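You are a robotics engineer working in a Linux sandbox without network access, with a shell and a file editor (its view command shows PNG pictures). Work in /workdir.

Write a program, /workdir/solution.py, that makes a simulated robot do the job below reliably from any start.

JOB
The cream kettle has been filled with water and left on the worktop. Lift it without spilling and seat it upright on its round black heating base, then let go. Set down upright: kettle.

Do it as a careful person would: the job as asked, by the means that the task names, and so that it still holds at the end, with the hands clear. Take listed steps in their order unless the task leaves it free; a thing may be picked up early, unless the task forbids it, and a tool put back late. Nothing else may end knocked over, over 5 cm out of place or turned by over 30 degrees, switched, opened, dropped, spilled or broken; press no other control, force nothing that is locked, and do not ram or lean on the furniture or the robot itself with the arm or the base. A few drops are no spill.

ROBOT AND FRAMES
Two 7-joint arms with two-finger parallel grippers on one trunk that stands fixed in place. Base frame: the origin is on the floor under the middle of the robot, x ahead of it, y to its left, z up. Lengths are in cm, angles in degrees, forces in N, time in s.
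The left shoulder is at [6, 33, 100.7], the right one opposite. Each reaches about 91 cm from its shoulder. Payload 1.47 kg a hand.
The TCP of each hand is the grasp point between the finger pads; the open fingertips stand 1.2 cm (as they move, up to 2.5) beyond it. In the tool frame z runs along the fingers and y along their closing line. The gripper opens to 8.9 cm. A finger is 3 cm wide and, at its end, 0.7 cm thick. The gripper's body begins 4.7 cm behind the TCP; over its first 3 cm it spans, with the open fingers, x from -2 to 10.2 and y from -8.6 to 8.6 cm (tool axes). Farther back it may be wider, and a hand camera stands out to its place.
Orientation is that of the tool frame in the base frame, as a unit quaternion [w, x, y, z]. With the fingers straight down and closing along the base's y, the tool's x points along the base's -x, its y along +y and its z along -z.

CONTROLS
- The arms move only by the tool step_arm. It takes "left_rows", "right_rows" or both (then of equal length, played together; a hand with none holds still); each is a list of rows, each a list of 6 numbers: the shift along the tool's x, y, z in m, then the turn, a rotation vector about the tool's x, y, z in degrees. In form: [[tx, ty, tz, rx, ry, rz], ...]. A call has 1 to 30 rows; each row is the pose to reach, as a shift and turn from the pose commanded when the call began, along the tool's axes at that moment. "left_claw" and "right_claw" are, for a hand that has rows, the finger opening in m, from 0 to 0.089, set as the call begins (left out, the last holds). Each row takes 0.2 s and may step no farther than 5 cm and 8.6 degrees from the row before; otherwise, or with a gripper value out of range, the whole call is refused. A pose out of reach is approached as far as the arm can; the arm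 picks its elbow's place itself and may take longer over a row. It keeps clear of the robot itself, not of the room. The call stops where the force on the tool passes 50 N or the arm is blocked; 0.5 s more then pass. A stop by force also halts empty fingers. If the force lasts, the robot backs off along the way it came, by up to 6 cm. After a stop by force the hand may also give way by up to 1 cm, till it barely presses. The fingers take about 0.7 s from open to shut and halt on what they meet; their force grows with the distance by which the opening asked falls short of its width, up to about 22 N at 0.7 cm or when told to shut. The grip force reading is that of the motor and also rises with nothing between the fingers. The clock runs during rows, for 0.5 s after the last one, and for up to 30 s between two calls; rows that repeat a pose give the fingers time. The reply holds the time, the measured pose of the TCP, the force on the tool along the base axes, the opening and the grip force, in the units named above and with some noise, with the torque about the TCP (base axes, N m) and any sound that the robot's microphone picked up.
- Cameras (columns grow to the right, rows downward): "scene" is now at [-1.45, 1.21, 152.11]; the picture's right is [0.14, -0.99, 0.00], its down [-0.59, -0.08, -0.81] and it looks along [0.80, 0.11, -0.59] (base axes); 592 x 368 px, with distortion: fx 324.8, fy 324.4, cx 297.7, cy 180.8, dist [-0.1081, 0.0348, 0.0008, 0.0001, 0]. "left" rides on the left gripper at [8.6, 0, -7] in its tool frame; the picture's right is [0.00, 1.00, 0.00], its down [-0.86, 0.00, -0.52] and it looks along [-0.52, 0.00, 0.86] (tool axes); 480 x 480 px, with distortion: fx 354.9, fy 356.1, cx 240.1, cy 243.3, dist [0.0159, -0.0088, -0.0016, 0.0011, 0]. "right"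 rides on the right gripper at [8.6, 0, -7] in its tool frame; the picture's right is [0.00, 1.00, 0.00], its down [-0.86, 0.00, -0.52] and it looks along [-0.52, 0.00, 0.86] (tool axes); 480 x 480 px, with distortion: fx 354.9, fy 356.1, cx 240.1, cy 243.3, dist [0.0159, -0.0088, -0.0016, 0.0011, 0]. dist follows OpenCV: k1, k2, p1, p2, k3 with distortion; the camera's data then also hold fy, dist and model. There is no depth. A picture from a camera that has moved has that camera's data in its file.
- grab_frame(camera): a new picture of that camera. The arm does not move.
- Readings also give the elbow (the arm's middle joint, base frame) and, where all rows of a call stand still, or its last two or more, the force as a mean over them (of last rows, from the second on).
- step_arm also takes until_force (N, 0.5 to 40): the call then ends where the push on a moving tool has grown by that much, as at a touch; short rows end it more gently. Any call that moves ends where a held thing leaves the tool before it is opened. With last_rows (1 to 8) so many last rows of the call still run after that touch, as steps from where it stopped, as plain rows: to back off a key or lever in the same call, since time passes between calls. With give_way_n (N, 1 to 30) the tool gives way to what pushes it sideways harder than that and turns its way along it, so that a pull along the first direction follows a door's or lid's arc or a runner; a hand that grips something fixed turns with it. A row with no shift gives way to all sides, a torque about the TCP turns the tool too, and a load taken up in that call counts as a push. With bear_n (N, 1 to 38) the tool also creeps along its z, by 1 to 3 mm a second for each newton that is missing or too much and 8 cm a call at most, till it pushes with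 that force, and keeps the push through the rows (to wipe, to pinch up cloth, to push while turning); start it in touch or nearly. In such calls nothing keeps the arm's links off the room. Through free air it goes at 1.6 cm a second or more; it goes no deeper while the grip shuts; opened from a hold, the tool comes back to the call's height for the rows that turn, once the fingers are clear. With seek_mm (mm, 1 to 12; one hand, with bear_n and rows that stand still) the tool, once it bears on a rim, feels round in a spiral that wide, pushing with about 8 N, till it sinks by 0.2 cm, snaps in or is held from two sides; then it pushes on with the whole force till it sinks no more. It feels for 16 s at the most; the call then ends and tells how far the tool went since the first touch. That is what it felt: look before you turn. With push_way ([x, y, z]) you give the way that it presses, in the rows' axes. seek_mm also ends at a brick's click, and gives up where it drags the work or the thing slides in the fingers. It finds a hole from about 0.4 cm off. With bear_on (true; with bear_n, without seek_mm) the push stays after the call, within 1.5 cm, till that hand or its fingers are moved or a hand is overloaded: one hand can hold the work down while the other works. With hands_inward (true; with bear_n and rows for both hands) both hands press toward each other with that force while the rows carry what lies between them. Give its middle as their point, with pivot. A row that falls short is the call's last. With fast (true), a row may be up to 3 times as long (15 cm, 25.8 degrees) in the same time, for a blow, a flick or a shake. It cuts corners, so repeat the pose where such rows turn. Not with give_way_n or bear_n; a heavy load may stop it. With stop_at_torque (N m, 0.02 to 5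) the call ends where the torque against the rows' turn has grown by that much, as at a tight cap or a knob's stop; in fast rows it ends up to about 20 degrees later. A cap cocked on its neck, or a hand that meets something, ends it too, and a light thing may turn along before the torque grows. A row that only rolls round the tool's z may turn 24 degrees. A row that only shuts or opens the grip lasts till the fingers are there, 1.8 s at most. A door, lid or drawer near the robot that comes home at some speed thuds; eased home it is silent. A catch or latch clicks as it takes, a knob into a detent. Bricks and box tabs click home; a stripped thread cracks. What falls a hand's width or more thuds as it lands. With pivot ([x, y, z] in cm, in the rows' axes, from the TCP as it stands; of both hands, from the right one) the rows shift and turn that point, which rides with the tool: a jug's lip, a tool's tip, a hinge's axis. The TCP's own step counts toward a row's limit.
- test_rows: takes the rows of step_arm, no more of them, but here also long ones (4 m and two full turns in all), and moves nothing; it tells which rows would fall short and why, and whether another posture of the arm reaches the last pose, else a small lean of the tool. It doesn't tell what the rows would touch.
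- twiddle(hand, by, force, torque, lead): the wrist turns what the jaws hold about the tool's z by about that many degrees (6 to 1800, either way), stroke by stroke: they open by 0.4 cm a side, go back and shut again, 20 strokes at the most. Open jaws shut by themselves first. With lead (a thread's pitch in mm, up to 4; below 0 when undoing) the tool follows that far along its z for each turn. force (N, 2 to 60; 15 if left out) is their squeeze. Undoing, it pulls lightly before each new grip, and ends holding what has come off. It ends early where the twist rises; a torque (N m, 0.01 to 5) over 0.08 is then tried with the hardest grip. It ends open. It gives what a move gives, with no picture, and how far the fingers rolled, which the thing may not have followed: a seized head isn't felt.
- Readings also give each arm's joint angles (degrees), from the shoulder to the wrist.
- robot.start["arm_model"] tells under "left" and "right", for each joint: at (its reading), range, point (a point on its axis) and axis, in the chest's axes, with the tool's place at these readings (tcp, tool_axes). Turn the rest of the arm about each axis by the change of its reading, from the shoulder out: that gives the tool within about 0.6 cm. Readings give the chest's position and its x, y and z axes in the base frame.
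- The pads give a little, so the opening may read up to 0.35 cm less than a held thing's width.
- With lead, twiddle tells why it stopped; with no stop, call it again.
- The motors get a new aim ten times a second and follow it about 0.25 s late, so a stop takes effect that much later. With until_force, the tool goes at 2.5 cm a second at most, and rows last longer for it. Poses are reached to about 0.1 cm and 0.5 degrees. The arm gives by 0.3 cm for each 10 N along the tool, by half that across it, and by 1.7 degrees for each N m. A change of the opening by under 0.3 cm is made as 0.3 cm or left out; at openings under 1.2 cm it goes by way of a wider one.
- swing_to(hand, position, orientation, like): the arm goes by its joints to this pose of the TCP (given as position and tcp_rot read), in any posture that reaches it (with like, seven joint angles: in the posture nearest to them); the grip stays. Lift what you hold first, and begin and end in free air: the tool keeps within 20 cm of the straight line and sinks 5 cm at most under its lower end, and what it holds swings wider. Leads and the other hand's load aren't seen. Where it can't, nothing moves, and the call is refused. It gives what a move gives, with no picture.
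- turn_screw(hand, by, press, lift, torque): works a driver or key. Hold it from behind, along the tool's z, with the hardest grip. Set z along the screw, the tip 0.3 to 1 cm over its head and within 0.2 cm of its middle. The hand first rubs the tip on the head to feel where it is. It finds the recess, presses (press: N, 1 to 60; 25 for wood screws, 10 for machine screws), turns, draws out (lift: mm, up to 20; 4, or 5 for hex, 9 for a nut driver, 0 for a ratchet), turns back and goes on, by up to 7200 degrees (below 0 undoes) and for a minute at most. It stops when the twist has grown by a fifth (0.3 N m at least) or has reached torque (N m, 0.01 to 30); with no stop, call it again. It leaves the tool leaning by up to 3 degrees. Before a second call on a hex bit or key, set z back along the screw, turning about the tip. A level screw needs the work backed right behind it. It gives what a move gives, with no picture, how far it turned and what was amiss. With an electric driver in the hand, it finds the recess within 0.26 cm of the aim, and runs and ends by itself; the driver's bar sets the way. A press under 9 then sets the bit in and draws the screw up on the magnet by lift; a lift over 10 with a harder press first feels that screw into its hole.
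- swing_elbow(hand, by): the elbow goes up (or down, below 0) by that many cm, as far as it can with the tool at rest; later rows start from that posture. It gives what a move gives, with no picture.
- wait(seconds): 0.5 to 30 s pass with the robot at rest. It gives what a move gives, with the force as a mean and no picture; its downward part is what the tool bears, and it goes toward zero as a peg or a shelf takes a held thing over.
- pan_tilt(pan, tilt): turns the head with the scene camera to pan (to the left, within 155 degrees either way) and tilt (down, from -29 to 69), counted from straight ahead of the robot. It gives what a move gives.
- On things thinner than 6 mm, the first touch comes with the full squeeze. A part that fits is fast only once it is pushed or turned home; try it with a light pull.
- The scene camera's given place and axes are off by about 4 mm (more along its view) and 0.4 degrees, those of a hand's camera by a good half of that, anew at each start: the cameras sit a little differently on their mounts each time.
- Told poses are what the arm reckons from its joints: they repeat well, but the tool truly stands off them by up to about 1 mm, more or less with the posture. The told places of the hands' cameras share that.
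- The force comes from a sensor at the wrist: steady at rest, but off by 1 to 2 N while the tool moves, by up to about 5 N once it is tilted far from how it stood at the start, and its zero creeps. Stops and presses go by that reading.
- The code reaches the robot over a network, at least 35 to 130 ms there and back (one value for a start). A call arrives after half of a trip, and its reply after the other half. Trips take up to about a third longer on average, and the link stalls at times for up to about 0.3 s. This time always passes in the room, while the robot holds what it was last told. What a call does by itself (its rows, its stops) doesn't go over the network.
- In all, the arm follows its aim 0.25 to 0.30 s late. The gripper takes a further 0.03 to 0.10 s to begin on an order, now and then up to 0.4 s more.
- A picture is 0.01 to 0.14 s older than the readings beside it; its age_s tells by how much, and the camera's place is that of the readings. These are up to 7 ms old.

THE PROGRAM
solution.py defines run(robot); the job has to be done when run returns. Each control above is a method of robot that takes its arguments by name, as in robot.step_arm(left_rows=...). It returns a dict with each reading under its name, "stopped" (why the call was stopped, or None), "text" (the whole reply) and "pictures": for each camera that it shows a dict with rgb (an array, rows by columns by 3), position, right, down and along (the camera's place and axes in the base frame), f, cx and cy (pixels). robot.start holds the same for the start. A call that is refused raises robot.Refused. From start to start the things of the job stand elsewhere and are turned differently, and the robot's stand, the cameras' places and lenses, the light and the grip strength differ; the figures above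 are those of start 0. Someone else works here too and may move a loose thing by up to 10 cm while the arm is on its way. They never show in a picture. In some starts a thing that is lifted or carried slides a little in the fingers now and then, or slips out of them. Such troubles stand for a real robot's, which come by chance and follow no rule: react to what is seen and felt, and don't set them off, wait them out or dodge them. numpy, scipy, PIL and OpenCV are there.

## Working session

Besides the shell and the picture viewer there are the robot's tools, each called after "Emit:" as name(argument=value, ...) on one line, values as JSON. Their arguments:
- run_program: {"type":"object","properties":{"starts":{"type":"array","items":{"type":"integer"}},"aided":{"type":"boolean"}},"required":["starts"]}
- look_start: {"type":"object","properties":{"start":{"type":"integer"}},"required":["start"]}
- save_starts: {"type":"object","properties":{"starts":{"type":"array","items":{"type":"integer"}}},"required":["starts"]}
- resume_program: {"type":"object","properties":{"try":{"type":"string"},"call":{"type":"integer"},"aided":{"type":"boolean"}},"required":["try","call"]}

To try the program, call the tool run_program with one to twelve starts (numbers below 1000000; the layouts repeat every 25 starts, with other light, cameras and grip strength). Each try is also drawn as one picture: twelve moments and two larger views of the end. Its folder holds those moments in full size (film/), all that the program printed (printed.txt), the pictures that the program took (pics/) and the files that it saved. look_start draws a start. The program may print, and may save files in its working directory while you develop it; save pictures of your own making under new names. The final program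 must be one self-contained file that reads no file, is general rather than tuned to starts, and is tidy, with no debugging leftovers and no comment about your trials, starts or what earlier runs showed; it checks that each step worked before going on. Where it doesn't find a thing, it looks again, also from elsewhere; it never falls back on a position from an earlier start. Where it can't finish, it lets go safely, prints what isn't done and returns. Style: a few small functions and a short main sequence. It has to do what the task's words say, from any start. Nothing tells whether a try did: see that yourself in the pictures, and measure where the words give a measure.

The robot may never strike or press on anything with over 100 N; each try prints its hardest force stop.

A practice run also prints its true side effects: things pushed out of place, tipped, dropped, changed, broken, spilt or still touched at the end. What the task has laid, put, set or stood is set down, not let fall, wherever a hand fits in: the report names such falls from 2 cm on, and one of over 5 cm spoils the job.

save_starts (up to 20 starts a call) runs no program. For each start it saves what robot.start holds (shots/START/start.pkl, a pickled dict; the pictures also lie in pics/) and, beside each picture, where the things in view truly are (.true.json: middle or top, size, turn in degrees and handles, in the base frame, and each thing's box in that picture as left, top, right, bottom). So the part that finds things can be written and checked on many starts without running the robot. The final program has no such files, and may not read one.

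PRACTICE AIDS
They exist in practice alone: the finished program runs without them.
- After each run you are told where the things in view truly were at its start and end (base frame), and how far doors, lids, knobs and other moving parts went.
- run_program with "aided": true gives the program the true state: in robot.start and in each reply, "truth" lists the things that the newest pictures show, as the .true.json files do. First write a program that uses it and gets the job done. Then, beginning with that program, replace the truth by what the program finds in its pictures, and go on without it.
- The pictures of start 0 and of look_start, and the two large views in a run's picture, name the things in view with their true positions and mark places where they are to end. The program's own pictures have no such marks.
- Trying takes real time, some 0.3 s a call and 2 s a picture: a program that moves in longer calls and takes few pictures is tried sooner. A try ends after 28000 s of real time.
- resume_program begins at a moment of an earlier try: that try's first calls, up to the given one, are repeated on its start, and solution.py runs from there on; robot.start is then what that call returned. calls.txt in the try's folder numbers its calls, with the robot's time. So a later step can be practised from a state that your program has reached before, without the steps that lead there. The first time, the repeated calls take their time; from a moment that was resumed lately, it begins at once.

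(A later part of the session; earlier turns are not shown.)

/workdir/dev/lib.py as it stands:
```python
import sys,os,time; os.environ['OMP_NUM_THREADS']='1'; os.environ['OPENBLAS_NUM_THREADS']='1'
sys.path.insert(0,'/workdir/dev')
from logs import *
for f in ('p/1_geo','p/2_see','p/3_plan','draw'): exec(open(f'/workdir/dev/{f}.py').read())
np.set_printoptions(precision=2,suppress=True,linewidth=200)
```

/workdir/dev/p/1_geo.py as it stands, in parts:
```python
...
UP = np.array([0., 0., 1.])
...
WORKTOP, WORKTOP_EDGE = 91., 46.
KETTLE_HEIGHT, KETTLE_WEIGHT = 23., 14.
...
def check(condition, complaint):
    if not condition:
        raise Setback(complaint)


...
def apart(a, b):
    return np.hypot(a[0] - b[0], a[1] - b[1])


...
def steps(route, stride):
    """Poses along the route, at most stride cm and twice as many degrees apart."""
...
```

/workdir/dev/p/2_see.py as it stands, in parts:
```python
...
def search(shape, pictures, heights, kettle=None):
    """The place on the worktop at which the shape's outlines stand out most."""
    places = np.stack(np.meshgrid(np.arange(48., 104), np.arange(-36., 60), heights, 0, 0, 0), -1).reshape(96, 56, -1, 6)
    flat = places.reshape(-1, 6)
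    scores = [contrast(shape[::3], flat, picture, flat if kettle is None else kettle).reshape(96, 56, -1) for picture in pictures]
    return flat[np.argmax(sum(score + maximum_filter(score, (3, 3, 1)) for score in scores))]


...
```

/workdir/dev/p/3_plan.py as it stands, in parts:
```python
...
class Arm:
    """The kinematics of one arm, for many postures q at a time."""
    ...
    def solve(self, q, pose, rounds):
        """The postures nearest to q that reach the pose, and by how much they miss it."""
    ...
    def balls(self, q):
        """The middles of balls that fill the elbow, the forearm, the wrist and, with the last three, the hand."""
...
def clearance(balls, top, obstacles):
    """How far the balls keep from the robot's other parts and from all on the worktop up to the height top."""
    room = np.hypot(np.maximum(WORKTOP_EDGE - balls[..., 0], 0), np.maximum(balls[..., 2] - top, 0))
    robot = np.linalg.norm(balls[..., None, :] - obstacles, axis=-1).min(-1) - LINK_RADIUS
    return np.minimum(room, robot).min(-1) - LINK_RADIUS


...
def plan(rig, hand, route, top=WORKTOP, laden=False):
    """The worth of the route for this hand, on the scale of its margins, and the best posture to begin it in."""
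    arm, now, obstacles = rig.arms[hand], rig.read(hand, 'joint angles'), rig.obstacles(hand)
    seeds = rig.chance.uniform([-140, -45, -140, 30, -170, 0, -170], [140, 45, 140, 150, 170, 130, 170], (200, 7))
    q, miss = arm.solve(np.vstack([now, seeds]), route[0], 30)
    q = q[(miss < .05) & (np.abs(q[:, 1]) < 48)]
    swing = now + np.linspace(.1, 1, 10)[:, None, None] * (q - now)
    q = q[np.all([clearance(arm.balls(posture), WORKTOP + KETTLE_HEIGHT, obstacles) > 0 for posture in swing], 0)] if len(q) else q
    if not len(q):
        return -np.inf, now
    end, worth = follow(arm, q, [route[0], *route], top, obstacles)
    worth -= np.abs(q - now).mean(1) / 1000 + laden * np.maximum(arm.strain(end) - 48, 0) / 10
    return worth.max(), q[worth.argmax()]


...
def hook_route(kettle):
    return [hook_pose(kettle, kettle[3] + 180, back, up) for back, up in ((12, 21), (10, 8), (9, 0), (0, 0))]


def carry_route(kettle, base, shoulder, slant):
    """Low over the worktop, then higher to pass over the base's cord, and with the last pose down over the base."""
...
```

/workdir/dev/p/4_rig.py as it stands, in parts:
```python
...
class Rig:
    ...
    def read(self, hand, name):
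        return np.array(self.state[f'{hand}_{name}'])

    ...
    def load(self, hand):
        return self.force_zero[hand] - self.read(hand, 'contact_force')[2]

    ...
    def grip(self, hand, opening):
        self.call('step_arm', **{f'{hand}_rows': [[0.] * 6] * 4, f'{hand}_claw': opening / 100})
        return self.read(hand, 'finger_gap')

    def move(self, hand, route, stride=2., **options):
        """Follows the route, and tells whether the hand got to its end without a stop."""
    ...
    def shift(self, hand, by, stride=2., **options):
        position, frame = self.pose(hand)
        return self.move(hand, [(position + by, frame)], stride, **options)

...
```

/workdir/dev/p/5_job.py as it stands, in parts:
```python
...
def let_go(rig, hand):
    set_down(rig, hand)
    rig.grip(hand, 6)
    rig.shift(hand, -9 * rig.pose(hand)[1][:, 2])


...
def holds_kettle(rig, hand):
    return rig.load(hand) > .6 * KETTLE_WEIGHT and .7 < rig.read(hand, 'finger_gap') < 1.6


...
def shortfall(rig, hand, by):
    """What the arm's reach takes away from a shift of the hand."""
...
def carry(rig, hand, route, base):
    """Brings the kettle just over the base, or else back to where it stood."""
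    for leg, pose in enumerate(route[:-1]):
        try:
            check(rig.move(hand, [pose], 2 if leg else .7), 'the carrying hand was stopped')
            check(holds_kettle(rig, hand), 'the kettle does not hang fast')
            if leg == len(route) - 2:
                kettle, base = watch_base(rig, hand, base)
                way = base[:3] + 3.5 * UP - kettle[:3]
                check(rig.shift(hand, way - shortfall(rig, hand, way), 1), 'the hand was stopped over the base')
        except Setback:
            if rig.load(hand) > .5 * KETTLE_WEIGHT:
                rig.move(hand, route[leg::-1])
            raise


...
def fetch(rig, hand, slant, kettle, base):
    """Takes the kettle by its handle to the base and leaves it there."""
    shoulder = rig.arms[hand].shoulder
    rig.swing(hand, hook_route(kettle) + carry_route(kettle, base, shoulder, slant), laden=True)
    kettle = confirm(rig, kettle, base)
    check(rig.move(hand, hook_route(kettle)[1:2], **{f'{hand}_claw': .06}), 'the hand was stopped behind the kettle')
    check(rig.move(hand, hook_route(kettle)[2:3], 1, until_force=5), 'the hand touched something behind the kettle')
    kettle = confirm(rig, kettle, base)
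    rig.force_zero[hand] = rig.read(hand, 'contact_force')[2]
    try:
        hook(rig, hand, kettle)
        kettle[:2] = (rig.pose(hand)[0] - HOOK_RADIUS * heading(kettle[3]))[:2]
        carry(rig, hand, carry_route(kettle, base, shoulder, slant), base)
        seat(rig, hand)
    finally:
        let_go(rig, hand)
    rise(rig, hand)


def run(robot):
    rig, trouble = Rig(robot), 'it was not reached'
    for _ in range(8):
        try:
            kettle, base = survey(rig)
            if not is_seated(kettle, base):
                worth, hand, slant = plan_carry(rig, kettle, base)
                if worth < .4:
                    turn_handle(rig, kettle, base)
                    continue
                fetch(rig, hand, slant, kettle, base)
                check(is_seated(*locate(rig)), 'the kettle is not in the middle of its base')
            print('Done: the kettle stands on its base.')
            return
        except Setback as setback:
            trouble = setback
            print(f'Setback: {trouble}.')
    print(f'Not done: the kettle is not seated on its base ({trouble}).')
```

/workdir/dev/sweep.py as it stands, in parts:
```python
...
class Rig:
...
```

View /workdir/runs/018_start61/film.png

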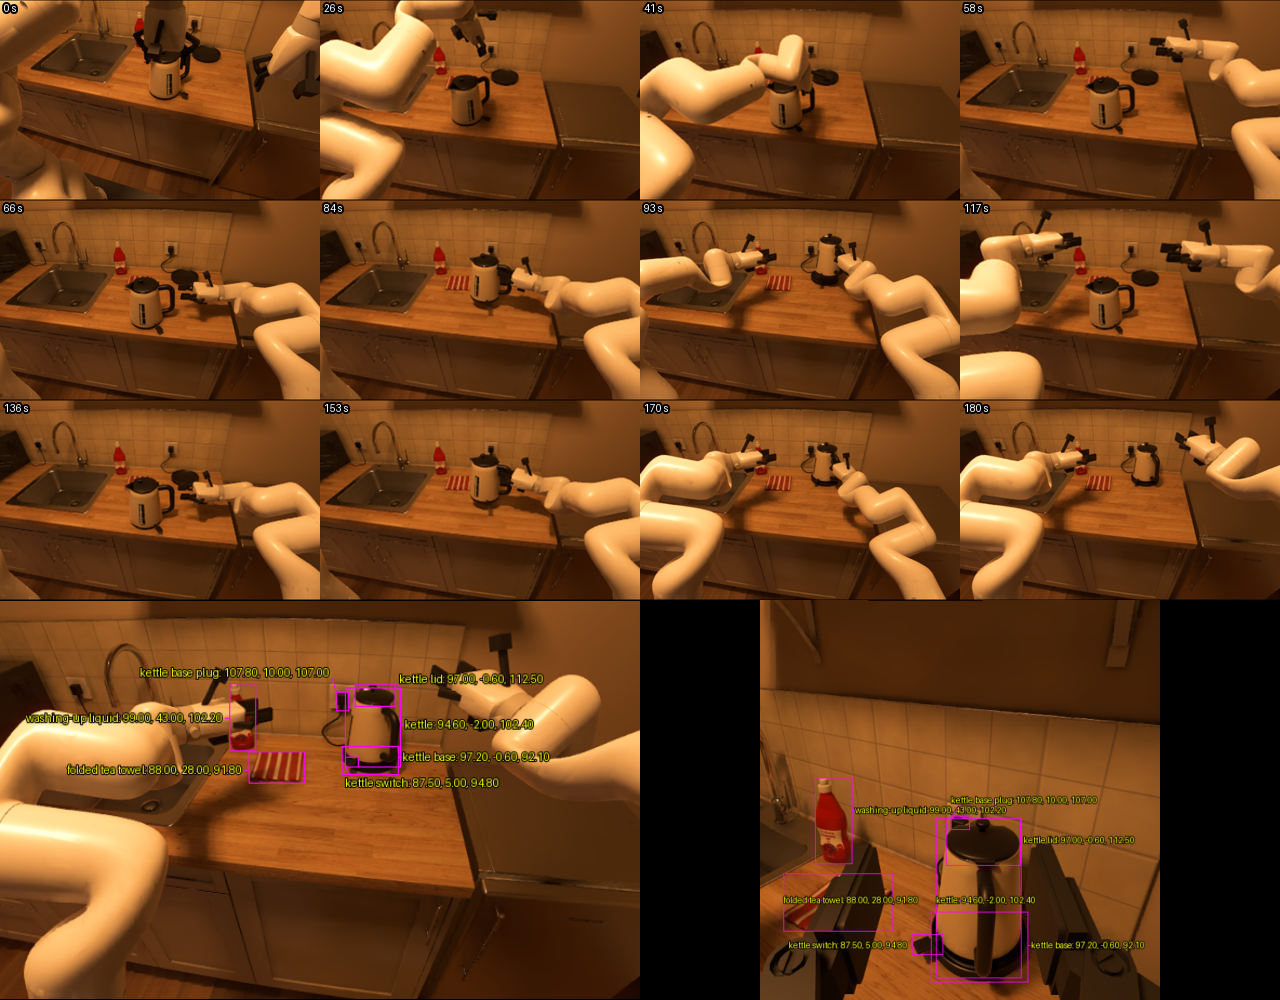

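```bash
cd /workdir; grep -n -B9 -A12 "does not hang" runs/017_start36/trace.txt | cut -c1-220; echo; grep -n -B9 -A14 "does not hang" runs/017_start42/trace.txt | cut -c1-220; echo; grep -A40 "fetch/hook/grip" runs/018_start63/trace.txt | cut -c1-220
```

```text
27-65.0 fetch/move right p=[61.9, -0.7, 105.9] hd=103 F=[0.5, 0.4, 0.2] load=-0.2 gap=6.0 q=[26, 43, -29, 84, 107, 111, -121] fk=0.02 
28-   SEE fetch/confirm/locate k [57.9, 16.5, 91.0, 283.0, -0.2, -0.1] b [98.2, -0.5, 91.0] sup [0.86, 0.97] off [-40.33, 16.95, -0.04]
29-   TRUE k [58.0, 16.3, 91.0, -77.0, 0.0, 0.0] b [98.1, -0.4, 91.0] off [-40.06, 16.66, 0.0]
30-70.4 fetch/hook/move right p=[60.3, 6.2, 106.0] hd=103 F=[0.5, 0.1, 0.0] load=0.2 gap=6.0 q=[33, 42, -28, 85, 110, 104, -121] fk=0.03 
31-73.4 fetch/hook/move right p=[59.9, 7.9, 106.0] hd=103 F=[0.6, 0.4, 0.1] load=0.1 gap=6.0 q=[34, 42, -27, 85, 110, 102, -121] fk=0.07 stopped in row 12 (right hand): the force on the tool changed by as mu
32-74.2 fetch/hook/shift/move right p=[60.0, 7.7, 106.0] hd=103 F=[0.2, 0.5, 0.3] load=-0.1 gap=6.0 q=[34, 42, -27, 85, 110, 102, -121] fk=0.07 
33-76.9 fetch/hook/grip right p=[59.9, 7.7, 106.0] hd=103 F=[-0.1, 2.4, 0.3] load=-0.1 gap=1.32 q=[34, 42, -27, 85, 110, 102, -121] fk=0.05 
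34-79.6 fetch/carry/move right p=[59.9, 7.7, 110.2] hd=103 F=[0.5, 0.5, -13.7] load=13.9 gap=1.32 q=[34, 38, -26, 84, 110, 101, -118] fk=0.03 
35-81.5 fetch/carry/move right p=[64.7, 3.9, 109.9] hd=89 F=[0.3, 0.8, -13.7] load=13.9 gap=1.64 q=[34, 34, -28, 90, 113, 91, -120] fk=0.07 
36:   FAILED the kettle does not hang fast
37-83.1 fetch/carry/move right p=[60.0, 7.6, 110.0] hd=103 F=[0.4, 0.1, -14.2] load=14.4 gap=1.64 q=[34, 39, -26, 84, 110, 102, -119] fk=0.03 
38-87.6 fetch/let_go/set_down/shift/move right p=[60.0, 7.6, 105.6] hd=103 F=[1.0, 0.9, -6.3] load=6.5 gap=1.28 q=[32, 42, -25, 85, 110, 102, -123] fk=0.05 stopped in row 19 (right hand): the force on the tool changed by
39-88.3 fetch/let_go/set_down/shift/move right p=[59.9, 7.6, 105.6] hd=103 F=[2.5, -0.9, -1.0] load=1.2 gap=1.28 q=[33, 42, -25, 85, 110, 102, -123] fk=0.04 
40-91.8 fetch/let_go/grip right p=[59.9, 7.6, 105.4] hd=103 F=[0.7, 0.4, 0.2] load=0.0 gap=6.0 q=[32, 42, -25, 85, 109, 102, -123] fk=0.10 
41-93.4 fetch/let_go/shift/move right p=[61.9, -1.1, 104.0] hd=103 F=[0.5, 0.4, 0.3] load=-0.1 gap=6.0 q=[24, 44, -26, 84, 105, 111, -124] fk=0.10 
42-96.0 survey/rise/shift/move right p=[50.7, -7.5, 129.9] hd=103 F=[0.4, 0.3, -0.1] load=0.3 gap=6.0 q=[27, 6, -30, 98, 96, 107, -103] fk=0.04 
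43-97.7 survey/swing right p=[40.0, -38.0, 128.0] hd=51 F=[0.2, 0.6, 0.1] load=0.1 gap=6.0 q=[-18, -39, -23, 130, 68, 85, -93] fk=0.05 
44-   SEE survey/locate k [57.8, 16.5, 91.0, 284.0, -0.1, -0.1] b [98.0, -0.3, 91.0] sup [0.87, 0.97] off [-40.17, 16.79, -0.04]
45-   TRUE k [58.1, 16.1, 91.0, -77.0, 0.0, 0.0] b [98.1, -0.4, 91.0] off [-40.03, 16.53, 0.0]
46-   PLAN (np.float64(0.7054769268447004), 'right', np.int64(12))
47-103.8 fetch/swing right p=[62.8, -3.5, 127.0] hd=104 F=[0.6, 0.3, 0.1] load=0.1 gap=6.0 q=[18, 35, -25, 65, 108, 109, -96] fk=0.09 
48-   SEE fetch/confirm/locate k [57.9, 16.3, 91.0, 283.4, -0.1, -0.1] b [98.2, -0.5, 91.0] sup [0.9, 0.98] off [-40.25, 16.85, -0.03]

31-76.1 fetch/hook/move left p=[58.1, 11.2, 106.0] hd=-91 F=[-0.4, 0.4, -2.1] load=0.2 gap=5.99 q=[21, 26, -29, 109, 99, 107, -131] fk=0.01 stopped in row 12 (left hand): the force on the tool changed by as muc
32-76.9 fetch/hook/shift/move left p=[58.1, 11.4, 106.0] hd=-91 F=[-0.2, 0.5, -2.0] load=0.1 gap=5.99 q=[20, 26, -29, 109, 99, 108, -131] fk=0.04 
33-78.7 fetch/hook/grip left p=[58.1, 11.4, 105.8] hd=-91 F=[-1.6, -1.1, -2.4] load=0.5 gap=1.27 q=[20, 26, -29, 109, 99, 108, -131] fk=0.08 
34-80.8 fetch/carry/move left p=[58.2, 11.5, 109.9] hd=-91 F=[-0.6, 0.7, -16.2] load=14.3 gap=1.51 q=[21, 21, -29, 108, 97, 105, -126] fk=0.04 
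35-82.0 fetch/carry/move left p=[61.6, 8.7, 110.1] hd=-80 F=[-0.9, 0.4, -15.5] load=13.6 gap=1.59 q=[24, 20, -27, 111, 108, 93, -127] fk=0.04 
36-84.0 fetch/carry/move left p=[65.4, 5.8, 111.3] hd=-71 F=[-0.3, 0.2, -16.1] load=14.2 gap=1.59 q=[28, 19, -24, 109, 115, 79, -128] fk=0.05 
37-85.2 fetch/carry/move left p=[69.0, 2.5, 112.8] hd=-61 F=[0.0, 0.3, -16.4] load=14.5 gap=1.59 q=[33, 19, -22, 104, 125, 64, -130] fk=0.02 
38-86.8 fetch/carry/move left p=[73.1, -0.7, 113.9] hd=-51 F=[0.1, 0.3, -16.2] load=14.3 gap=1.59 q=[39, 24, -23, 95, 137, 49, -134] fk=0.06 
39-88.1 fetch/carry/move left p=[77.0, -4.3, 114.0] hd=-41 F=[0.7, 1.2, -16.4] load=14.5 gap=1.65 q=[42, 34, -23, 80, 150, 36, -140] fk=0.03 
40:   FAILED the kettle does not hang fast
41-92.1 fetch/carry/move left p=[58.2, 11.4, 110.3] hd=-91 F=[-0.4, 0.6, -15.8] load=13.9 gap=1.65 q=[20, 22, -28, 107, 98, 106, -128] fk=0.01 
42-95.9 fetch/let_go/set_down/shift/move left p=[58.2, 11.4, 106.4] hd=-91 F=[-0.4, 0.2, -14.9] load=13.0 gap=1.57 q=[18, 26, -27, 109, 100, 108, -131] fk=0.08 stopped in row 16 (left hand): the force on the tool changed
43-96.7 fetch/let_go/set_down/shift/move left p=[58.2, 11.5, 106.0] hd=-91 F=[0.2, 1.5, -9.5] load=7.6 gap=1.57 q=[18, 27, -26, 109, 100, 109, -132] fk=0.07 
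44-97.5 fetch/let_go/set_down/shift/move left p=[58.2, 11.4, 105.6] hd=-91 F=[-0.7, 1.4, -7.4] load=5.5 gap=1.51 q=[17, 28, -26, 109, 101, 110, -132] fk=0.05 
45-98.2 fetch/let_go/set_down/shift/move left p=[58.2, 11.5, 105.4] hd=-91 F=[0.2, 3.0, -3.8] load=1.9 gap=1.51 q=[17, 28, -26, 109, 101, 110, -133] fk=0.03 
46-101.3 fetch/let_go/grip left p=[58.2, 11.6, 105.1] hd=-91 F=[-0.4, 0.7, -2.1] load=0.2 gap=6.05 q=[17, 28, -26, 109, 99, 109, -133] fk=0.06 
47-102.9 fetch/let_go/shift/move left p=[58.3, 20.4, 103.6] hd=-91 F=[-0.5, 0.5, -2.2] load=0.3 gap=6.05 q=[8, 33, -28, 104, 94, 119, -134] fk=0.03 
48-105.5 survey/rise/shift/move left p=[47.9, 22.8, 130.1] hd=-91 F=[-0.2, 0.8, -2.6] load=0.7 gap=6.05 q=[8, -5, -29, 110, 90, 113, -104] fk=0.03 
49-107.4 survey/swing left p=[40.0, 58.0, 128.0] hd=-51 F=[-0.1, 0.0, -2.1] load=0.2 gap=6.05 q=[-41, 2, -31, 95, 77, 122, -104] fk=0.08 
50-   SEE survey/locate k [56.6, 2.6, 91.0, 81.0, -0.0, -0.1] b [88.3, -12.7, 91.0] sup [0.89, 0.93] off [-31.65, 15.29, -0.05]
51-   TRUE k [56.5, 2.7, 91.0, 81.0, 0.0, 0.0] b [88.0, -12.9, 91.0] off [-31.54, 15.63, 0.0]
52-   PLAN (np.float64(0.981093852936241), 'left', np.int64(-12))
53-113.3 fetch/swing left p=[59.9, 22.9, 127.0] hd=-99 F=[-0.5, 0.7, -2.1] load=0.2 gap=6.05 q=[6, 29, -34, 76, 106, 127, -98] fk=0.04 
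54-   SEE fetch/confirm/locate k [56.6, 2.6, 91.0, 81.4, 0.0, -0.2] b [88.1, -12.6, 91.1] sup [0.93, 0.93] off [-31.58, 15.3, -0.09]

75.3 fetch/hook/grip left p=[57.4, 32.3, 106.0] hd=-69 F=[2.6, 3.4, 2.4] load=-0.1 gap=1.33 q=[11, 21, -45, 119, 97, 112, -134] fk=0.08 
77.8 fetch/carry/move left p=[57.4, 32.2, 110.0] hd=-70 F=[1.6, 3.8, -11.9] load=14.2 gap=1.5 q=[12, 17, -45, 118, 96, 111, -129] fk=0.07 
79.3 fetch/carry/move left p=[60.9, 26.0, 110.0] hd=-65 F=[1.0, 3.0, -11.8] load=14.1 gap=1.47 q=[18, 13, -40, 120, 103, 96, -130] fk=0.11 
81.5 fetch/carry/move left p=[64.6, 19.8, 111.2] hd=-60 F=[1.3, 3.5, -11.8] load=14.1 gap=1.44 q=[24, 11, -35, 119, 112, 82, -130] fk=0.11 
83.1 fetch/carry/move left p=[68.0, 13.3, 112.9] hd=-57 F=[1.4, 3.8, -11.4] load=13.7 gap=1.33 q=[30, 13, -30, 114, 121, 70, -130] fk=0.08 
85.3 fetch/carry/move left p=[71.7, 6.9, 114.0] hd=-52 F=[1.3, 3.9, -12.0] load=14.3 gap=1.33 q=[37, 18, -29, 104, 130, 58, -131] fk=0.09 
87.4 fetch/carry/move left p=[75.3, 0.4, 114.1] hd=-47 F=[1.4, 4.2, -12.2] load=14.5 gap=1.33 q=[40, 27, -26, 91, 140, 47, -134] fk=0.05 
89.2 fetch/carry/watch_base/move right p=[57.8, -34.0, 118.0] hd=42 F=[-0.4, -0.5, 0.3] load=-0.3 gap=8.89 q=[-42, -16, 17, 130, 98, 70, -114] fk=0.12 
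   SEE fetch/carry/watch_base k [80.6, -5.8, 98.9, 131.0, 1.7, 2.0] b [86.4, -8.3, 91.0] sup [0.74, 0.95] off [-5.79, 2.41, 7.88]
91.9 fetch/carry/shift/move left p=[81.1, -1.9, 109.7] hd=-47 F=[1.0, 4.5, -12.8] load=15.1 gap=1.33 q=[36, 43, -25, 74, 142, 46, -130] fk=0.07 
94.6 fetch/seat/set_down/shift/move left p=[81.0, -2.0, 108.1] hd=-47 F=[-0.4, 5.3, -5.8] load=8.1 gap=1.33 q=[35, 45, -24, 75, 146, 50, -134] fk=0.07 stopped in row 11 (left hand): the force on the tool changed by as mu
95.4 fetch/seat/set_down/shift/move left p=[81.0, -2.0, 108.1] hd=-47 F=[-1.6, 7.0, -2.2] load=4.5 gap=1.33 q=[35, 45, -24, 75, 146, 50, -135] fk=0.04 
96.2 fetch/seat/set_down/shift/move left p=[81.0, -2.0, 108.0] hd=-47 F=[-3.9, 7.5, -0.3] load=2.6 gap=1.33 q=[35, 45, -24, 75, 146, 50, -135] fk=0.11 
   SEE fetch/seat/locate k [86.6, -8.4, 92.9, 132.6, 1.7, 1.1] b [86.0, -8.4, 91.0] sup [0.95, 0.82] off [0.56, 0.06, 1.85]
101.5 fetch/let_go/grip left p=[80.9, -1.8, 108.3] hd=-47 F=[-2.4, 6.8, -0.8] load=3.1 gap=6.05 q=[35, 44, -24, 76, 147, 51, -136] fk=0.01 
104.1 fetch/let_go/shift/move left p=[75.1, 4.6, 105.7] hd=-47 F=[1.2, 4.1, 1.8] load=0.5 gap=6.05 q=[35, 31, -25, 100, 143, 60, -141] fk=0.03 
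106.7 fetch/rise/shift/move left p=[61.3, 10.1, 130.0] hd=-47 F=[1.6, 4.1, 1.3] load=1.0 gap=6.05 q=[39, -12, -21, 112, 117, 33, -123] fk=0.06 
   SEE locate k [86.4, -8.4, 92.7, 132.9, -0.3, -0.2] b [86.0, -8.3, 91.0] sup [0.93, 0.84] off [0.4, -0.09, 1.63]
```

```bash
cd /workdir; ls shots; cat dev/sweep5.py | head -40; cat dev/logs.py; cat dev/build.sh
```

```text
0
1
10
11
12
13
14
15
16
17
18
19
2
3
4
5
6
7
8
9
import sys; sys.path.insert(0,'/workdir/dev')
from sweep import *
rig=ready(st)
def parts(rig,hand,route):
    arm,now,obstacles=rig.arms[hand],rig.q[hand],rig.obstacles(hand)
    seeds=np.random.default_rng(0).uniform([-140,-45,-140,30,-170,0,-170],[140,45,140,150,170,130,170],(100,7))
    q,miss=arm.solve(np.vstack([now,seeds]),route[0],40); q=q0=q[(miss<.05)&(np.abs(q[:,1])<48)]
    if not len(q): return 'X'
    M=np.full((6,len(q)),9.); far=np.array([[999,0,0.]])
    for pose in steps([route[0],*route],3):
        moved,miss=arm.solve(q,pose,4); B=arm.balls(moved)[:,:-3]
        M[:5]=np.minimum(M[:5],[np.minimum(moved-arm.limits[:,0],arm.limits[:,1]-moved).min(1)/20,clearance(B,111,far)/5,(np.linalg.norm(B[...,None,:]-obstacles,axis=-1).min((1,2))-11)/5,2-np.abs(moved-q).max(1)/20,2-miss/.1]); q=moved
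    for part in np.linspace(.1,1,10):
        M[5]=np.minimum(M[5],.5+clearance(arm.balls(now+part*(q0-now)),114,obstacles)/5)
    j=M.min(0).argmax()
    return '.' if M[:,j].min()>.5 else 'LCOJMS'[M[:,j].argmin()]
for k in [(50,30),(54,22),(56,29),(53,40),(52,0),(62,35),(66,8),(72,8),(70,-3),(65,-11)]:
    print(k,*[h+' '+''.join(parts(rig,h,turn_route(np.array([*k,91,y,0,0.]),20,rig.arms[h].shoulder)) for y in range(-180,180,15)) for h in SIDE])
import pickle,glob,numpy as np
def logs(pattern='runs/01[12]_start*'):
    for f in sorted(glob.glob('/workdir/'+pattern+'/log.pkl')):
        for e in pickle.load(open(f,'rb')):
            e['run']=f.split('/')[-2]
            e['pics']=[{k:(np.array(v) if isinstance(v,list) else v) for k,v in p.items()} for p in e['pics']]
            yield e
cd /workdir; cat dev/p/[1-5]_*.py > solution.py; [ "$1" = debug ] && cat dev/debug.py >> solution.py; python -m py_compile solution.py; wc -l solution.py
```

```bash
cd /workdir; cat dev/sweep.py | head -40; cat > /tmp/t.py <<'E'
import sys; sys.path.insert(0,'/workdir/dev')
from lib import *
st=pickle.load(open('/workdir/shots/4/start.pkl','rb'))
arm=Arm(st,'right'); L=Arm(st,'left')
k=np.array([65.7,15.3,91,199.6,0,0]); b=np.array([87.4,-16.7,91,0,0,0])
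ob=L.balls(np.array([[31,-22,-86,97,59,102,-97.]]))[0]
ob=np.vstack([ob,np.linspace(L.shoulder,ob[:2].mean(0),4),np.linspace(80*UP,150*UP,8)])
route=hook_route(k)+carry_route(k,b,arm.shoulder,20)
for q in ([20,-17,30,119,-117,33,127.],[46,-14,7,120,-119,39,124.]):
  q=np.array([q])
  for pose in steps([route[0],*route],3):
    moved,miss=arm.solve(q,pose,4); free=np.minimum(moved-arm.limits[:,0],arm.limits[:,1]-moved).min(1)
    B=arm.balls(moved)[:,:-3]
    print(pose[0],moved[0].round(),'free',free,'room',clearance(B,91,np.array([[999,0,0]])),'all',clearance(B,91,ob),'jump',np.abs(moved-q).max().round(),miss); q=moved
  print()
E
python3 /tmp/t.py
```

```text
import pickle,time,sys
for f in ('1_geo','3_plan'): exec(open(f'/workdir/dev/p/{f}.py').read())
st=pickle.load(open('/workdir/shots/12/start.pkl','rb'))
class Rig:
    def __init__(s,st):
        s.arms={h:Arm(st,h) for h in SIDE}; s.q={h:np.array(st[h+'_joint angles']) for h in SIDE}
    chance=np.random.default_rng(0)
    def read(s,h,n): return s.q[h]
    def obstacles(s,h):
        o=s.arms[OTHER[h]]; b=o.balls(s.q[OTHER[h]][None])[0]
        return np.vstack([b,np.linspace(o.shoulder,b[:2].mean(0),4),np.linspace([0,0,80],[0,0,150],8)])
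def watch_pose(h): return np.array([40,10+48*SIDE[h],128.]),tool_frame(-51*SIDE[h],8)
def ready(st):
    rig=Rig(st)
    for h in SIDE:
        p=np.array(st[h+'_position']); R=Rotation.from_quat(np.roll(st[h+'_tcp_rot'],-1)).as_matrix()
        rig.q[h]=follow(rig.arms[h],rig.q[h][None],[(p,R),(np.array([min(p[0],32),p[1],130]),R)],91,rig.obstacles(h))[0][0]
    for h in SIDE:
        w,q=plan(rig,h,[watch_pose(h)]); rig.q[h]=q
        if __name__=='__main__': print(h,round(w,2),q.round(),end=' | ')
    return rig
if __name__=='__main__':
    for s in range(20):
        ready(pickle.load(open(f'/workdir/shots/{s}/start.pkl','rb'))); print()
    exec(open('/workdir/dev/plan.py').read().split('def shoulder_load')[1].join(['def shoulder_load','']))
    a=Arm(st,'right'); q=np.random.default_rng(1).uniform([-100,30,-120,10,-170,-60,-170],[100,80,120,50,170,130,170],(8,7))
    print(a.strain(q).round(1),shoulder_load(a,q)[0].round(1))
[ 46.29   8.39 127.  ] [  20.  -17.   30.  119. -117.   34.  128.] free [47.4] room [32.12] all [11.12] jump 1.0 [0.]
[ 46.67   8.52 124.4 ] [  20.  -15.   31.  121. -121.   36.  132.] free [43.08] room [29.61] all [11.14] jump 4.0 [0.]
[ 47.05   8.66 121.8 ] [  20.  -13.   32.  123. -124.   40.  136.] free [39.25] room [27.12] all [11.23] jump 4.0 [0.]
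[ 47.42   8.79 119.2 ] [  20.  -11.   32.  125. -127.   43.  139.] free [35.9] room [24.64] all [11.26] jump 3.0 [0.]
[ 47.8    8.93 116.6 ] [  20.   -9.   33.  127. -130.   47.  142.] free [32.98] room [22.2] all [11.47] jump 4.0 [0.]
[ 48.18   9.06 114.  ] [  21.   -6.   34.  129. -132.   51.  145.] free [30.48] room [19.79] all [11.87] jump 4.0 [0.]
[ 48.49   9.17 111.33] [  21.   -2.   35.  130. -134.   55.  147.] free [28.28] room [17.41] all [12.47] jump 4.0 [0.]
[ 48.81   9.28 108.67] [  21.    1.   35.  131. -136.   59.  149.] free [26.44] room [15.11] all [13.12] jump 4.0 [0.]
[ 49.12   9.4  106.  ] [  21.    5.   35.  132. -139.   64.  150.] free [24.92] room [12.91] all [12.91] jump 4.0 [0.]
[ 51.24  10.15 106.  ] [  21.    9.   35.  128. -141.   63.  149.] free [25.8] room [11.5] all [11.5] jump 4.0 [0.]
[ 53.36  10.91 106.  ] [  20.   13.   34.  124. -143.   62.  148.] free [26.76] room [10.26] all [10.26] jump 4.0 [0.]
[ 55.48  11.66 106.  ] [  20.   16.   33.  120. -144.   61.  147.] free [27.81] room [9.21] all [9.21] jump 4.0 [0.]
[ 57.6   12.42 106.  ] [  20.   20.   32.  116. -146.   60.  146.] free [28.91] room [8.41] all [8.41] jump 4.0 [0.]
[ 57.6   12.42 108.  ] [  19.   18.   32.  115. -145.   58.  145.] free [30.15] room [10.33] all [10.33] jump 3.0 [0.]
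[ 57.6   12.42 110.  ] [  19.   16.   33.  114. -143.   55.  143.] free [31.51] room [12.26] all [12.26] jump 3.0 [0.]
[ 58.73  10.1  110.  ] [  16.   14.   32.  115. -147.   52.  147.] free [27.62] room [12.] all [12.] jump 4.0 [0.]
[ 59.86   7.79 110.  ] [  14.   12.   30.  117. -151.   50.  152.] free [23.5] room [11.83] all [11.83] jump 4.0 [0.]
[ 60.98   5.47 110.  ] [  12.   10.   29.  118. -156.   48.  156.] free [19.14] room [11.74] all [11.74] jump 5.0 [0.]
[ 62.12   3.16 110.33] [   9.    9.   28.  118. -161.   45.  160.] free [14.31] room [12.06] all [12.06] jump 5.0 [0.]
[ 63.25   0.84 110.67] [   7.    8.   27.  119. -166.   43.  165.] free [9.01] room [12.27] all [12.27] jump 5.0 [0.]
[ 64.38  -1.47 111.  ] [   5.    7.   26.  119. -172.   42.  170.] free [3.37] room [12.31] all [12.31] jump 6.0 [0.]
[ 65.52  -3.78 111.67] [   3.    6.   24.  118. -175.   40.  175.] free [0.] room [12.81] all [12.81] jump 5.0 [1.1]
[ 66.66  -6.09 112.33] [  -1.    6.   25.  117. -175.   39.  175.] free [0.] room [13.43] all [13.43] jump 3.0 [2.77]
[ 67.8  -8.4 113. ] [  -6.    6.   27.  116. -175.   37.  175.] free [0.] room [14.11] all [14.11] jump 5.0 [4.55]
[ 68.94 -10.71 113.33] [ -13.    6.   31.  115. -175.   36.  175.] free [0.] room [14.5] all [14.5] jump 7.0 [6.3]
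[ 70.08 -13.02 113.67] [ -21.    7.   37.  114. -175.   35.  175.] free [0.] room [14.89] all [14.89] jump 9.0 [7.93]
[ 71.22 -15.33 114.  ] [ -32.    9.   46.  113. -175.   33.  175.] free [0.] room [15.3] all [15.3] jump 11.0 [9.41]
[ 72.37 -17.64 114.  ] [ -46.   14.   59.  111. -175.   32.  175.] free [0.] room [15.45] all [15.45] jump 14.0 [10.95]
[ 73.51 -19.94 114.  ] [ -62.   31.   78.  108. -175.   29.  175.] free [0.] room [15.72] all [15.72] jump 18.0 [14.24]
[ 74.66 -22.25 114.  ] [ -63.   52.   86.  102. -175.   19.  161.] free [0.] room [16.21] all [16.21] jump 21.0 [18.18]
[ 76.46 -21.89 112.5 ] [ -56.   73.   93.   89. -175.    5.  123.] free [0.] room [13.17] all [13.17] jump 38.0 [12.63]
[ 78.26 -21.53 111.  ] [ -51.   83.   95.   83. -175.    1.   96.] free [0.] room [8.77] all [8.77] jump 27.0 [3.36]
[ 80.05 -21.17 109.5 ] [ -47.   87.   95.   77. -175.   -1.   88.] free [0.] room [6.23] all [6.23] jump 8.0 [0.87]

[ 46.29   8.39 127.  ] [  46.  -14.    7.  120. -119.   40.  124.] free [51.39] room [32.12] all [12.49] jump 1.0 [0.]
[ 46.67   8.52 124.4 ] [  46.  -13.    8.  122. -122.   42.  128.] free [46.98] room [29.61] all [12.43] jump 4.0 [0.]
[ 47.05   8.66 121.8 ] [  46.  -11.    8.  124. -125.   44.  132.] free [42.85] room [27.12] all [12.5] jump 4.0 [0.]
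[ 47.42   8.79 119.2 ] [  47.  -10.    8.  126. -128.   47.  136.] free [39.] room [24.64] all [12.72] jump 4.0 [0.]
[ 47.8    8.93 116.6 ] [  47.   -7.    8.  128. -130.   49.  140.] free [35.42] room [22.2] all [12.7] jump 4.0 [0.]
[ 48.18   9.06 114.  ] [  47.   -5.    9.  129. -133.   52.  143.] free [32.09] room [19.79] all [12.69] jump 3.0 [0.]
[ 48.49   9.17 111.33] [  47.   -2.    9.  130. -135.   55.  146.] free [28.95] room [17.41] all [12.81] jump 3.0 [0.]
[ 48.81   9.28 108.67] [  47.    1.    9.  131. -136.   59.  149.] free [26.05] room [15.11] all [12.97] jump 3.0 [0.]
[ 49.12   9.4  106.  ] [  47.    5.    9.  132. -138.   62.  152.] free [23.36] room [12.91] all [12.81] jump 3.0 [0.]
[ 51.24  10.15 106.  ] [  46.    8.    8.  128. -140.   61.  152.] free [23.18] room [11.5] all [11.5] jump 4.0 [0.]
[ 53.36  10.91 106.  ] [  45.   11.    7.  124. -141.   59.  152.] free [23.08] room [10.26] all [10.26] jump 4.0 [0.]
[ 55.48  11.66 106.  ] [  44.   14.    7.  119. -142.   58.  152.] free [23.08] room [9.21] all [9.21] jump 4.0 [0.]
[ 57.6   12.42 106.  ] [  44.   17.    6.  115. -143.   56.  152.] free [23.19] room [8.41] all [8.41] jump 5.0 [0.]
[ 57.6   12.42 108.  ] [  43.   15.    6.  114. -142.   53.  150.] free [24.91] room [10.33] all [10.33] jump 2.0 [0.]
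[ 57.6   12.42 110.  ] [  43.   14.    6.  113. -141.   51.  148.] free [26.74] room [12.26] all [12.26] jump 2.0 [0.]
[ 58.73  10.1  110.  ] [  41.   12.    5.  115. -146.   49.  152.] free [23.04] room [12.] all [12.] jump 4.0 [0.]
[ 59.86   7.79 110.  ] [  39.   11.    4.  116. -150.   47.  156.] free [19.12] room [11.83] all [11.83] jump 5.0 [0.]
[ 60.98   5.47 110.  ] [  37.    9.    2.  117. -155.   46.  160.] free [14.97] room [11.74] all [11.74] jump 5.0 [0.]
[ 62.12   3.16 110.33] [  35.    8.    1.  118. -161.   44.  164.] free [10.78] room [12.06] all [12.06] jump 5.0 [0.]
[ 63.25   0.84 110.67] [  33.    7.   -0.  118. -166.   43.  169.] free [6.28] room [12.27] all [12.27] jump 6.0 [0.]
[ 64.38  -1.47 111.  ] [  31.    7.   -1.  119. -172.   41.  173.] free [1.5] room [12.31] all [12.31] jump 6.0 [0.]
[ 65.52  -3.78 111.67] [  29.    6.   -2.  118. -175.   40.  175.] free [0.] room [12.82] all [12.82] jump 3.0 [1.08]
[ 66.66  -6.09 112.33] [  25.    5.   -2.  117. -175.   38.  175.] free [0.] room [13.45] all [13.45] jump 4.0 [2.92]
[ 67.8  -8.4 113. ] [  20.    5.    0.  116. -175.   37.  175.] free [0.] room [14.13] all [14.13] jump 5.0 [4.73]
[ 68.94 -10.71 113.33] [  13.    5.    4.  115. -175.   36.  175.] free [0.] room [14.52] all [14.52] jump 7.0 [6.49]
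[ 70.08 -13.02 113.67] [   6.    6.    9.  114. -175.   35.  175.] free [0.] room [14.92] all [14.92] jump 7.0 [8.15]
[ 71.22 -15.33 114.  ] [  -2.    7.   14.  113. -175.   34.  175.] free [0.] room [15.31] all [15.31] jump 8.0 [9.65]
[ 72.37 -17.64 114.  ] [ -11.    8.   21.  112. -175.   33.  175.] free [0.] room [15.38] all [15.38] jump 9.0 [11.05]
[ 73.51 -19.94 114.  ] [ -22.   10.   30.  110. -175.   32.  175.] free [0.] room [15.47] all [15.47] jump 11.0 [12.34]
[ 74.66 -22.25 114.  ] [ -35.   13.   43.  108. -175.   30.  175.] free [0.] room [15.61] all [15.61] jump 14.0 [13.52]
[ 76.46 -21.89 112.5 ] [ -50.   26.   62.  104. -175.   30.  175.] free [0.] room [14.49] all [14.49] jump 19.0 [14.71]
[ 78.26 -21.53 111.  ] [ -54.   47.   74.   98. -175.   25.  172.] free [0.] room [12.74] all [12.74] jump 20.0 [19.76]
[ 80.05 -21.17 109.5 ] [ -51.   64.   82.   89. -175.   16.  153.] free [0.] room [11.83] all [11.83] jump 19.0 [19.61]
```

```bash
cd /workdir; grep -n swing_to runs/018_start54/calls.txt | cut -c1-330 | head -20; sed -n 1,5p runs/018_start54/calls.txt | cut -c1-200
```

```text
3:3 5.6 s swing_to
4:4 8.2 s swing_to
9:9 18.3 s swing_to
10:10 19.3 s swing_to
11:11 20.4 s swing_to
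13:13 24.6 s swing_to
18:18 31.9 s swing_to
19:19 33.5 s swing_to
20:20 34.5 s swing_to
22:22 39.0 s swing_to
27:27 45.8 s swing_to
28:28 46.8 s swing_to
29:29 47.8 s swing_to
31:31 52.1 s swing_to
36:36 66.3 s swing_to
48:48 93.4 s swing_to
55:55 100.3 s swing_to
56:56 102.0 s swing_to
61:61 107.5 s swing_to
1 1.6 s step_arm
2 3.2 s step_arm
3 5.6 s swing_to
4 8.2 s swing_to
5 9.3 s pan_tilt
```

```bash
cd /workdir; cat > /tmp/t.py <<'E'
import sys; sys.path.insert(0,'/workdir/dev')
from sweep import *
st=pickle.load(open('/workdir/shots/4/start.pkl','rb'))
rig=Rig(st); rig.q={'left':np.array([31,-22,-86,97,59,102,-97.]),'right':np.array([-20,-38,-22,130,69,88,-94.])}
k=np.array([65.7,15.3,91,199.6,0,0]); b=np.array([87.4,-16.7,91,0,0,0])
for q in ([-20,-38,-22,130,69,88,-94.],[20,-17,30,119,-117,33,127.]):
  rig.q['right']=np.array(q)
  for s in (7,12,20,20,20):
    w,q=plan(rig,'right',hook_route(k)+carry_route(k,b,rig.arms['right'].shoulder,s),laden=True); print(s,round(w,2),q.round())
print(rig.arms['right'].limits)
E
python3 /tmp/t.py
```

```text
7 0.34 [ 69.   6.  -1. 113.  61. -58. -50.]
12 0.39 [ 41.   7.  29. 113.  60. -61. -53.]
20 -0.5 [-51. -12. 113. 115.  64. -49. -43.]
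20 0.33 [ 50.   6.  19. 113.  61. -60. -52.]
20 0.36 [ 93.   6. -26. 114.  62. -56. -49.]
7 0.33 [ 61.   6.   8. 113.  61. -59. -51.]
12 0.39 [ 38.   7.  32. 113.  60. -61. -53.]
20 0.39 [ 90.   6. -23. 113.  62. -56. -49.]
20 0.38 [ 84.   6. -17. 113.  62. -57. -49.]
20 0.34 [ 72.   6.  -4. 113.  61. -58. -50.]
[[-175.  175.]
 [-116.  118.]
 [-175.  175.]
 [  -3.  181.]
 [-175.  175.]
 [ -95.  178.]
 [-175.  175.]]
```

```bash
cd /workdir; python3 - <<'E'
import re
def sub(f,a,b):
    s=open(f).read(); assert s.count(a)==1,(f,a,s.count(a)); open(f,'w').write(s.replace(a,b))
sub('dev/p/3_plan.py',"q = q[(miss < .05) & (np.abs(q[:, 1]) < 48)]","q = q[(miss < .05) & (np.abs(q[:, 1]) < 48) & (q[:, 5] > 0)]")
sub('dev/p/2_see.py',"""    return flat[np.argmax(sum(score + maximum_filter(score, (3, 3, 1)) for score in scores))]
""","""    taken = kettle is not None and kettle[2] == WORKTOP and apart(flat.T, kettle) < 13
    return flat[np.argmax(sum(score + maximum_filter(score, (3, 3, 1)) for score in scores).ravel() - 99 * taken)]
""")
f='dev/p/5_job.py'
sub(f,"return rig.load(hand) > .6 * KETTLE_WEIGHT and .7 < rig.read(hand, 'finger_gap') < 1.6","return rig.load(hand) > .6 * KETTLE_WEIGHT and .7 < rig.read(hand, 'finger_gap') < 2")
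sub(f,"""                way = base[:3] + 3.5 * UP - kettle[:3]
                check(rig.shift(hand, way - shortfall(rig, hand, way), 1), 'the hand was stopped over the base')
""","""                way = base[:3] + 4.5 * UP - kettle[:3]
                way -= shortfall(rig, hand, way)
                goal = rig.pose(hand)[0] + way
                rig.shift(hand, way, 1)
                check(apart(rig.pose(hand)[0], goal) < 1.5, 'the hand did not get over the base')
""")
sub(f,"""    check(rig.move(hand, hook_route(kettle)[1:2], **{f'{hand}_claw': .06}), 'the hand was stopped behind the kettle')
    check(rig.move(hand, hook_route(kettle)[2:3], 1, until_force=5), 'the hand touched something behind the kettle')
""","""    rig.grip(hand, 6)
    check(rig.move(hand, hook_route(kettle)[1:3], 1, until_force=5), 'the hand touched something behind the kettle')
""")
sub(f,"""    rig, trouble = Rig(robot), 'it was not reached'
""","""    rig, turning, trouble = Rig(robot), False, 'it was not reached'
""")
sub(f,"""                if worth < .4:
""","""                turning = worth < (.3 if turning else .55)
                if turning:
""")
E
sh dev/build.sh debug
```

```text
679 solution.py
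```

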